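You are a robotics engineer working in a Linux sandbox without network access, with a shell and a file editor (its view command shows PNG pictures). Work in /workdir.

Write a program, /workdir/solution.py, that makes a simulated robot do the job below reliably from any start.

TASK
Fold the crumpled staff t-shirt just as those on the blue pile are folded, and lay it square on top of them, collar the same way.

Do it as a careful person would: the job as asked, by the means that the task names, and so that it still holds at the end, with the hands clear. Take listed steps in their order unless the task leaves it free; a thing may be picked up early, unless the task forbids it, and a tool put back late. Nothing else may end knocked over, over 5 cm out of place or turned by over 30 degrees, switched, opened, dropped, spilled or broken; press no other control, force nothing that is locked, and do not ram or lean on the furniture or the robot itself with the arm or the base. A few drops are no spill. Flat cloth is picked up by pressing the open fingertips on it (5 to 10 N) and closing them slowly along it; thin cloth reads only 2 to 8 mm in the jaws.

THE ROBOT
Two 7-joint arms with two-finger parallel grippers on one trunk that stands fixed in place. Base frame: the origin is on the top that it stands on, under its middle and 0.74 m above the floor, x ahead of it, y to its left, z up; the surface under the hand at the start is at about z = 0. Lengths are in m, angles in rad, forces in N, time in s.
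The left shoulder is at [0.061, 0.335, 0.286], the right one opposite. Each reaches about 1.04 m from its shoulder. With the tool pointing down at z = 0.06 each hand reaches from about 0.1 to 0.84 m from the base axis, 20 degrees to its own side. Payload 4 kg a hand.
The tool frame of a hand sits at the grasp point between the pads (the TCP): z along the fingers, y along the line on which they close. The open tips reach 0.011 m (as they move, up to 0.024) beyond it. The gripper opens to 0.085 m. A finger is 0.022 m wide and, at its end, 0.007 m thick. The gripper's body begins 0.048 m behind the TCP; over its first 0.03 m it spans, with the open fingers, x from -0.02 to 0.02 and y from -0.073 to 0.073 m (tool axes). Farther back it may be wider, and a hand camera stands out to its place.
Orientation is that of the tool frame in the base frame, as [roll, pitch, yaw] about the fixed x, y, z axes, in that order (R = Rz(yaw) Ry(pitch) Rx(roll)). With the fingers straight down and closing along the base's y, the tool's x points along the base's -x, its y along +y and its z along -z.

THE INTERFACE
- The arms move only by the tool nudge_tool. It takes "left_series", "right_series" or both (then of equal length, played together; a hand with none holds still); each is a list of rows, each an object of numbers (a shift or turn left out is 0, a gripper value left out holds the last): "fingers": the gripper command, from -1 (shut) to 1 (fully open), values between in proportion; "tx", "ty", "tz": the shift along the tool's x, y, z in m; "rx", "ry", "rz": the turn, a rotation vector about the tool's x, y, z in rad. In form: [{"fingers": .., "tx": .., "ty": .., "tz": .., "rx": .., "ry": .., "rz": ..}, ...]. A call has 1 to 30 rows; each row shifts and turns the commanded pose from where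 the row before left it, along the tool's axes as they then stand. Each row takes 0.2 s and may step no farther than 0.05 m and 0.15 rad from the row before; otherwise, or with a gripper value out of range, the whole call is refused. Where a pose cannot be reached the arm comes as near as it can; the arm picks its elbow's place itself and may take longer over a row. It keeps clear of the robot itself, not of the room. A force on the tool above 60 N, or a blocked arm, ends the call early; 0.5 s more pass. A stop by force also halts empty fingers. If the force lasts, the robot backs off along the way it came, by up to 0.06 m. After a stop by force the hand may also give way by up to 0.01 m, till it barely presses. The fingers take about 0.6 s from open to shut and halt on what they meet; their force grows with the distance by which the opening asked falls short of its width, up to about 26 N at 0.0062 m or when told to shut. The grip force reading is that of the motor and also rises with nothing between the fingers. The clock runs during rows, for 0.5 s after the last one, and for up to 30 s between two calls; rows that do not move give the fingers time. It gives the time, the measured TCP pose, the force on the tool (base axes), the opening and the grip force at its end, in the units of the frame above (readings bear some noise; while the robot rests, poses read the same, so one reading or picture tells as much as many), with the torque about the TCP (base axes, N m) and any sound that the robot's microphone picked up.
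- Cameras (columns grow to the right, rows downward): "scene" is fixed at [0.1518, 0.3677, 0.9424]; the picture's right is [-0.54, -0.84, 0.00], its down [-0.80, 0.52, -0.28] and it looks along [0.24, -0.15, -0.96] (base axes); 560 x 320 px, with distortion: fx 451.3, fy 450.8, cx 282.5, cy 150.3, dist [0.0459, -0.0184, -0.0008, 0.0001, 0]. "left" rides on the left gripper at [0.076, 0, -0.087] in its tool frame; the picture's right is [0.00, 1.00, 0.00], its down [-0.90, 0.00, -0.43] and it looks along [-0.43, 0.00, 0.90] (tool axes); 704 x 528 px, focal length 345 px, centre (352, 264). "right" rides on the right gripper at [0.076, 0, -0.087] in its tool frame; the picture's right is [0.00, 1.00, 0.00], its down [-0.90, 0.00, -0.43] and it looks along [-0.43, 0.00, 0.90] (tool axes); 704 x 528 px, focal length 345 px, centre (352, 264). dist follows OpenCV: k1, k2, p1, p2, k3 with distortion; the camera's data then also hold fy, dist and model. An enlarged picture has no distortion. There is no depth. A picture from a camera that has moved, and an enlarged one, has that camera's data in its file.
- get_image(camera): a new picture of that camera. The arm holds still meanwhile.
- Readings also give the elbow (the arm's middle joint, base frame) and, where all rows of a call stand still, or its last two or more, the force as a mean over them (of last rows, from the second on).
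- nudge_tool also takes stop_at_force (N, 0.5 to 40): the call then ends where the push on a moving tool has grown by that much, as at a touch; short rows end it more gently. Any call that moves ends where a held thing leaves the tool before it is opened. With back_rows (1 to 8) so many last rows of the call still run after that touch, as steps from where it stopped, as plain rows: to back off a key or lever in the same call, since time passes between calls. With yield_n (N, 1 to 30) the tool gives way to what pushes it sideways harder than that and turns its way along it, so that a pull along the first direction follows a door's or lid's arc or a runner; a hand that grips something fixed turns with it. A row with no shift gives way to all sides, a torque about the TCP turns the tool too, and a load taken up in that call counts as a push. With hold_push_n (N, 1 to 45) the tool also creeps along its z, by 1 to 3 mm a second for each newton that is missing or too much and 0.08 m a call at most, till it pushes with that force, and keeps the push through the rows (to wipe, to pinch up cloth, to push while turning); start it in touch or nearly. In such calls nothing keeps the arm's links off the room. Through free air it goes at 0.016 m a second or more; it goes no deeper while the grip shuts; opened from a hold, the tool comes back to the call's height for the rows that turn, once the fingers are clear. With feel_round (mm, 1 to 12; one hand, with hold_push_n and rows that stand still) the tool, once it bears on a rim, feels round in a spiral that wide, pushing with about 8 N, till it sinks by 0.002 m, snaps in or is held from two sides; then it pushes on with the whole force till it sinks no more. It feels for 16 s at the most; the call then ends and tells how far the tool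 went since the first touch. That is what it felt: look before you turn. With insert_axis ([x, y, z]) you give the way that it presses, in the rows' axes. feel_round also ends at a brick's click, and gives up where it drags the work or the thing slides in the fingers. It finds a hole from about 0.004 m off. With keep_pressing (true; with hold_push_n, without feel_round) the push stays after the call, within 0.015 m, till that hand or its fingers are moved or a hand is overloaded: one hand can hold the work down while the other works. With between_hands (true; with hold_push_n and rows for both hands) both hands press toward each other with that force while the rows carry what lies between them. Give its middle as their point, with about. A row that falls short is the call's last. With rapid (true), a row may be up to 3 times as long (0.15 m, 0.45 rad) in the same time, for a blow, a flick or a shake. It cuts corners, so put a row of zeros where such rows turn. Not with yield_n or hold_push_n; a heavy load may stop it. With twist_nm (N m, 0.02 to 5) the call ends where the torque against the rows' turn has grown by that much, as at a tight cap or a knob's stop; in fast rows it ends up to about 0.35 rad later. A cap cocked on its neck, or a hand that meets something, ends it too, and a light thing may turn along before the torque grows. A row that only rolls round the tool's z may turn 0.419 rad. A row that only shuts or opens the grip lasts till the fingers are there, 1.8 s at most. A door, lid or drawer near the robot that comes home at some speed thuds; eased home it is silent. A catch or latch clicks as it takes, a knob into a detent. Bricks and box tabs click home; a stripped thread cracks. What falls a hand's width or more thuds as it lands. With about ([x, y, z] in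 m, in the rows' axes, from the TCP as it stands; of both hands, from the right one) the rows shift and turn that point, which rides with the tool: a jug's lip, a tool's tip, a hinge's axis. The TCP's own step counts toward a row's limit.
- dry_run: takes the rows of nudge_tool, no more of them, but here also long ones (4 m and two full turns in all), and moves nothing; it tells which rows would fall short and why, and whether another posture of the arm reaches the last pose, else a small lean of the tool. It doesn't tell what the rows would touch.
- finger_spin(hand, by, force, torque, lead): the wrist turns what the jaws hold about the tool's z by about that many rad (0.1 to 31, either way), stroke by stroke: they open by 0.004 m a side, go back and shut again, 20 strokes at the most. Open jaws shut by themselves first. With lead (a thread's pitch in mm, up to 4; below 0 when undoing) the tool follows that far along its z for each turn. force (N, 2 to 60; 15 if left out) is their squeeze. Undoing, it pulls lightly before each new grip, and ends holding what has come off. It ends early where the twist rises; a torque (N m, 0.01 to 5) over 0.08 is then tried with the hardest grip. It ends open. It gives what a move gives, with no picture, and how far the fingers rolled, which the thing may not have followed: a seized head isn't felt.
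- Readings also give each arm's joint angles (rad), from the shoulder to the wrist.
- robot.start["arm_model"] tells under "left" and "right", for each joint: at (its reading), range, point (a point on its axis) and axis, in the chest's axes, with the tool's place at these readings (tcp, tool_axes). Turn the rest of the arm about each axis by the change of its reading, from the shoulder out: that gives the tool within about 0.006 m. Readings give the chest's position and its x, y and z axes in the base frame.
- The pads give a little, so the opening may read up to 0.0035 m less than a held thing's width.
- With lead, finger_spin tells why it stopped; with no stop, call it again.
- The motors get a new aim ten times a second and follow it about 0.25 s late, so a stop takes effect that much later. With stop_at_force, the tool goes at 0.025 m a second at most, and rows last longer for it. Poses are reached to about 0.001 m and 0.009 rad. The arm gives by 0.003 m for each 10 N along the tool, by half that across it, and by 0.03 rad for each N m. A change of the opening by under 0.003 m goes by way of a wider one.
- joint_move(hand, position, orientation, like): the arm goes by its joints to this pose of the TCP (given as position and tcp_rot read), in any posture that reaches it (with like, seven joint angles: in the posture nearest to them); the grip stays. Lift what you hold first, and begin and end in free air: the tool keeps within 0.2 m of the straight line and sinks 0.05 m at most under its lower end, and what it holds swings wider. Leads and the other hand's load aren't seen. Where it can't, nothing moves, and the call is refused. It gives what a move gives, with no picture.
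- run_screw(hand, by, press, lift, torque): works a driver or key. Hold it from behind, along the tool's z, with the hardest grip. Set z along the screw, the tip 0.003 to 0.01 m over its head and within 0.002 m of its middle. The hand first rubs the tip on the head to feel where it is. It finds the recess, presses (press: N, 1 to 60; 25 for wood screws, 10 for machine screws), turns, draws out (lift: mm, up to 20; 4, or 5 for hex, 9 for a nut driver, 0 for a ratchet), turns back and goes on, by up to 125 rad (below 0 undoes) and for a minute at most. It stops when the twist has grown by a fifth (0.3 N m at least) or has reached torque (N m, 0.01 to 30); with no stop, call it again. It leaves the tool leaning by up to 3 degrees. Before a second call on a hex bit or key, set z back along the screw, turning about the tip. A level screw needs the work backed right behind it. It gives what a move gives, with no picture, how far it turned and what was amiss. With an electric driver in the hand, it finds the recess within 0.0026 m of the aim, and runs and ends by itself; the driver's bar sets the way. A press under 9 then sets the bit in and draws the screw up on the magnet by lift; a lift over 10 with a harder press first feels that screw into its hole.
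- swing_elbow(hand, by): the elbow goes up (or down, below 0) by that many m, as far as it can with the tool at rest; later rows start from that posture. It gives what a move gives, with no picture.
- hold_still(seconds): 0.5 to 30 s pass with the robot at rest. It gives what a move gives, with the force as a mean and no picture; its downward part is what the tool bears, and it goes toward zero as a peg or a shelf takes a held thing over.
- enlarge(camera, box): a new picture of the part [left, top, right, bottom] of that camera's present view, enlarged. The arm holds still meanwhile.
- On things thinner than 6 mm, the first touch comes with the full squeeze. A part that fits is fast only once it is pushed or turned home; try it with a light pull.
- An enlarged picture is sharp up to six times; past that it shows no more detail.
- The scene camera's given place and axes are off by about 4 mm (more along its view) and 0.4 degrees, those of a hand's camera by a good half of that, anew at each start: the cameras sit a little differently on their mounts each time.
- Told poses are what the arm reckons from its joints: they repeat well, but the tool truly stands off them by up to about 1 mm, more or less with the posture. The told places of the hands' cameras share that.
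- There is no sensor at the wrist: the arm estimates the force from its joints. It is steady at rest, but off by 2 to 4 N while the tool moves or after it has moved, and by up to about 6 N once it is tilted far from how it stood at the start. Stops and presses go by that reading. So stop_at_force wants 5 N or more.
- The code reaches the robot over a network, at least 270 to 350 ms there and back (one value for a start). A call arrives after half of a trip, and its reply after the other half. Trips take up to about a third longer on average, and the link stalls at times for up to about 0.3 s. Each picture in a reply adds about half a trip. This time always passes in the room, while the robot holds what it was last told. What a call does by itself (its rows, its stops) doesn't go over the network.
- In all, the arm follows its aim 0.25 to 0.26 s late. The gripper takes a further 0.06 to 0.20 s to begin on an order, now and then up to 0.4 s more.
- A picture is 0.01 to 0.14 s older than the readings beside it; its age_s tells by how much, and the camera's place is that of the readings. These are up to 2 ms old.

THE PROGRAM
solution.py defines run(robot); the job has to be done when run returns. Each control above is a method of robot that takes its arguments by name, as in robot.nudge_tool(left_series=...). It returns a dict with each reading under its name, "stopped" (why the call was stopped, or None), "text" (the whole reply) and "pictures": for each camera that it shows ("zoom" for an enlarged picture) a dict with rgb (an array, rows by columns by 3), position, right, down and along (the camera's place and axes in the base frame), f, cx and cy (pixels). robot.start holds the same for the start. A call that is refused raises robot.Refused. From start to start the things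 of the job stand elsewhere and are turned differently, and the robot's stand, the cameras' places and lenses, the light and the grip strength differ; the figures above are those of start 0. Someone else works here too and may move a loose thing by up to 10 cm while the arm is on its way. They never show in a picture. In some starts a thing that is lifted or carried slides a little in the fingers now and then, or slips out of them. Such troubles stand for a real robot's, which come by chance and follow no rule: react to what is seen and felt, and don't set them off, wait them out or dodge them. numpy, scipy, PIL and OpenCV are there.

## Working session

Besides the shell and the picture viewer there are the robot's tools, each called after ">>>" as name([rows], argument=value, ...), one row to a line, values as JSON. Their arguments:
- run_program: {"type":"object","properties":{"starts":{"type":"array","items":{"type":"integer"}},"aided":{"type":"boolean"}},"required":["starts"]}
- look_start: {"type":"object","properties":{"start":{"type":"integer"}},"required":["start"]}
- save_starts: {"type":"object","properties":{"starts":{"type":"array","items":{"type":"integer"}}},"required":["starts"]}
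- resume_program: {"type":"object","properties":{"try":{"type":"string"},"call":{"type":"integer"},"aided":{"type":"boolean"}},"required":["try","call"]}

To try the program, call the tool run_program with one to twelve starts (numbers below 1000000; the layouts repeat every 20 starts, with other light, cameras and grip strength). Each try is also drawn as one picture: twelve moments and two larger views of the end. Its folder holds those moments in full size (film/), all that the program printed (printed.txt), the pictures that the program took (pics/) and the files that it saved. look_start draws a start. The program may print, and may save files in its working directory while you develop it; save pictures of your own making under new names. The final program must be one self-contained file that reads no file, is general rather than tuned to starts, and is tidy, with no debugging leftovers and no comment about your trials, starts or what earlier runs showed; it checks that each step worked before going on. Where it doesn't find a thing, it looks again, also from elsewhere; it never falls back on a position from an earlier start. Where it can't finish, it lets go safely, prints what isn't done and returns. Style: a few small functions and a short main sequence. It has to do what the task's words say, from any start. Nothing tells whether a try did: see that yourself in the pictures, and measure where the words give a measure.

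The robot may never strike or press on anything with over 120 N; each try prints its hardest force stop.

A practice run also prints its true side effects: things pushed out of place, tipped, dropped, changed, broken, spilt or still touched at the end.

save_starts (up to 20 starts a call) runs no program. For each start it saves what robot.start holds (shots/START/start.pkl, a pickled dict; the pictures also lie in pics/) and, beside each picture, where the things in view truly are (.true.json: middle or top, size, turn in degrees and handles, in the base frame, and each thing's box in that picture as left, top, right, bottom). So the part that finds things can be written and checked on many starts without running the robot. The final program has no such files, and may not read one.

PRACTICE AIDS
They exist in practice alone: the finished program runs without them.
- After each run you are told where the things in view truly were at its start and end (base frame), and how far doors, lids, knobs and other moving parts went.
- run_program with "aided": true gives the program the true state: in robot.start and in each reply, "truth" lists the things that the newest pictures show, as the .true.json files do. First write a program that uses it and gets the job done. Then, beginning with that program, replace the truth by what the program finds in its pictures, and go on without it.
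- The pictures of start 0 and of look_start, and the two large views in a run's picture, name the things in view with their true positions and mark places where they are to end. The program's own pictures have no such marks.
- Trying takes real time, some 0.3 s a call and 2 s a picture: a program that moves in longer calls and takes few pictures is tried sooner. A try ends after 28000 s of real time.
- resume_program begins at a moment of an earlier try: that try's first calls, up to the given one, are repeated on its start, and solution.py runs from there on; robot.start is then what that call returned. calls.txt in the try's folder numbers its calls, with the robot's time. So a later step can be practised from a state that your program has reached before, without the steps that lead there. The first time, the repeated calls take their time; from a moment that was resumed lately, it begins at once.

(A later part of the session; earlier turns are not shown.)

View /workdir/dev/o.png

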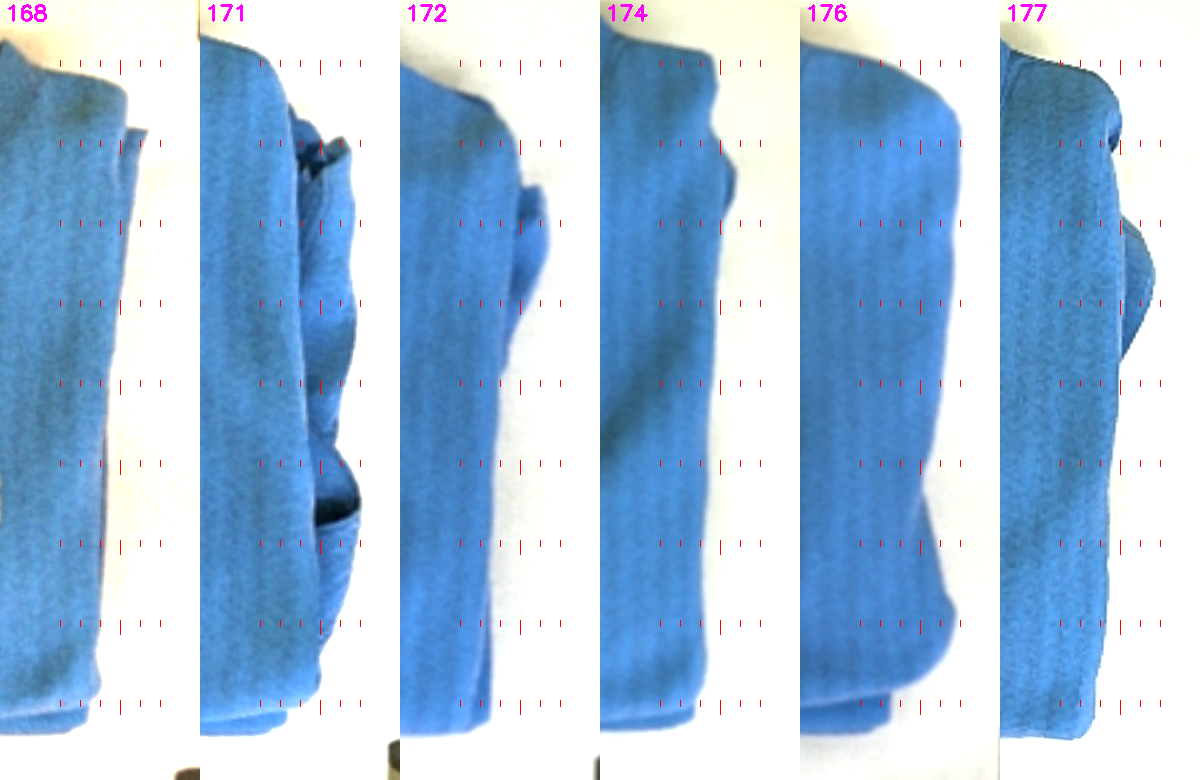

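```bash
cd /workdir/dev; cp c3.py clean.py; cat clean.py tail2.py > ../solution.py; timeout 60 python3 mock.py 92 2>&1 | tail -4; cp clean.py ../solution.py; cd /workdir; diff runs/050_start168/solution.py solution.py; python3 -c "import solution; print(callable(solution.run))"; grep -nE "open\(|pickle|truth|development" solution.py; awk 'length>120' solution.py; rm -rf __pycache__
```

```text
=== start 92
   WARN call 85 {'left cam wally': 0.009}
Not done: the shirt does not lie neatly folded on the pile (its edges are out of line).
sim time 195
728c728
<         elif lie.aside > (max(lie.fold, 0) if lie.ridge > 2 else 0.017):
---
>         elif lie.inset < 0.005 and lie.aside > (max(lie.fold, 0) if lie.ridge > 2 else 0.017):
True
```

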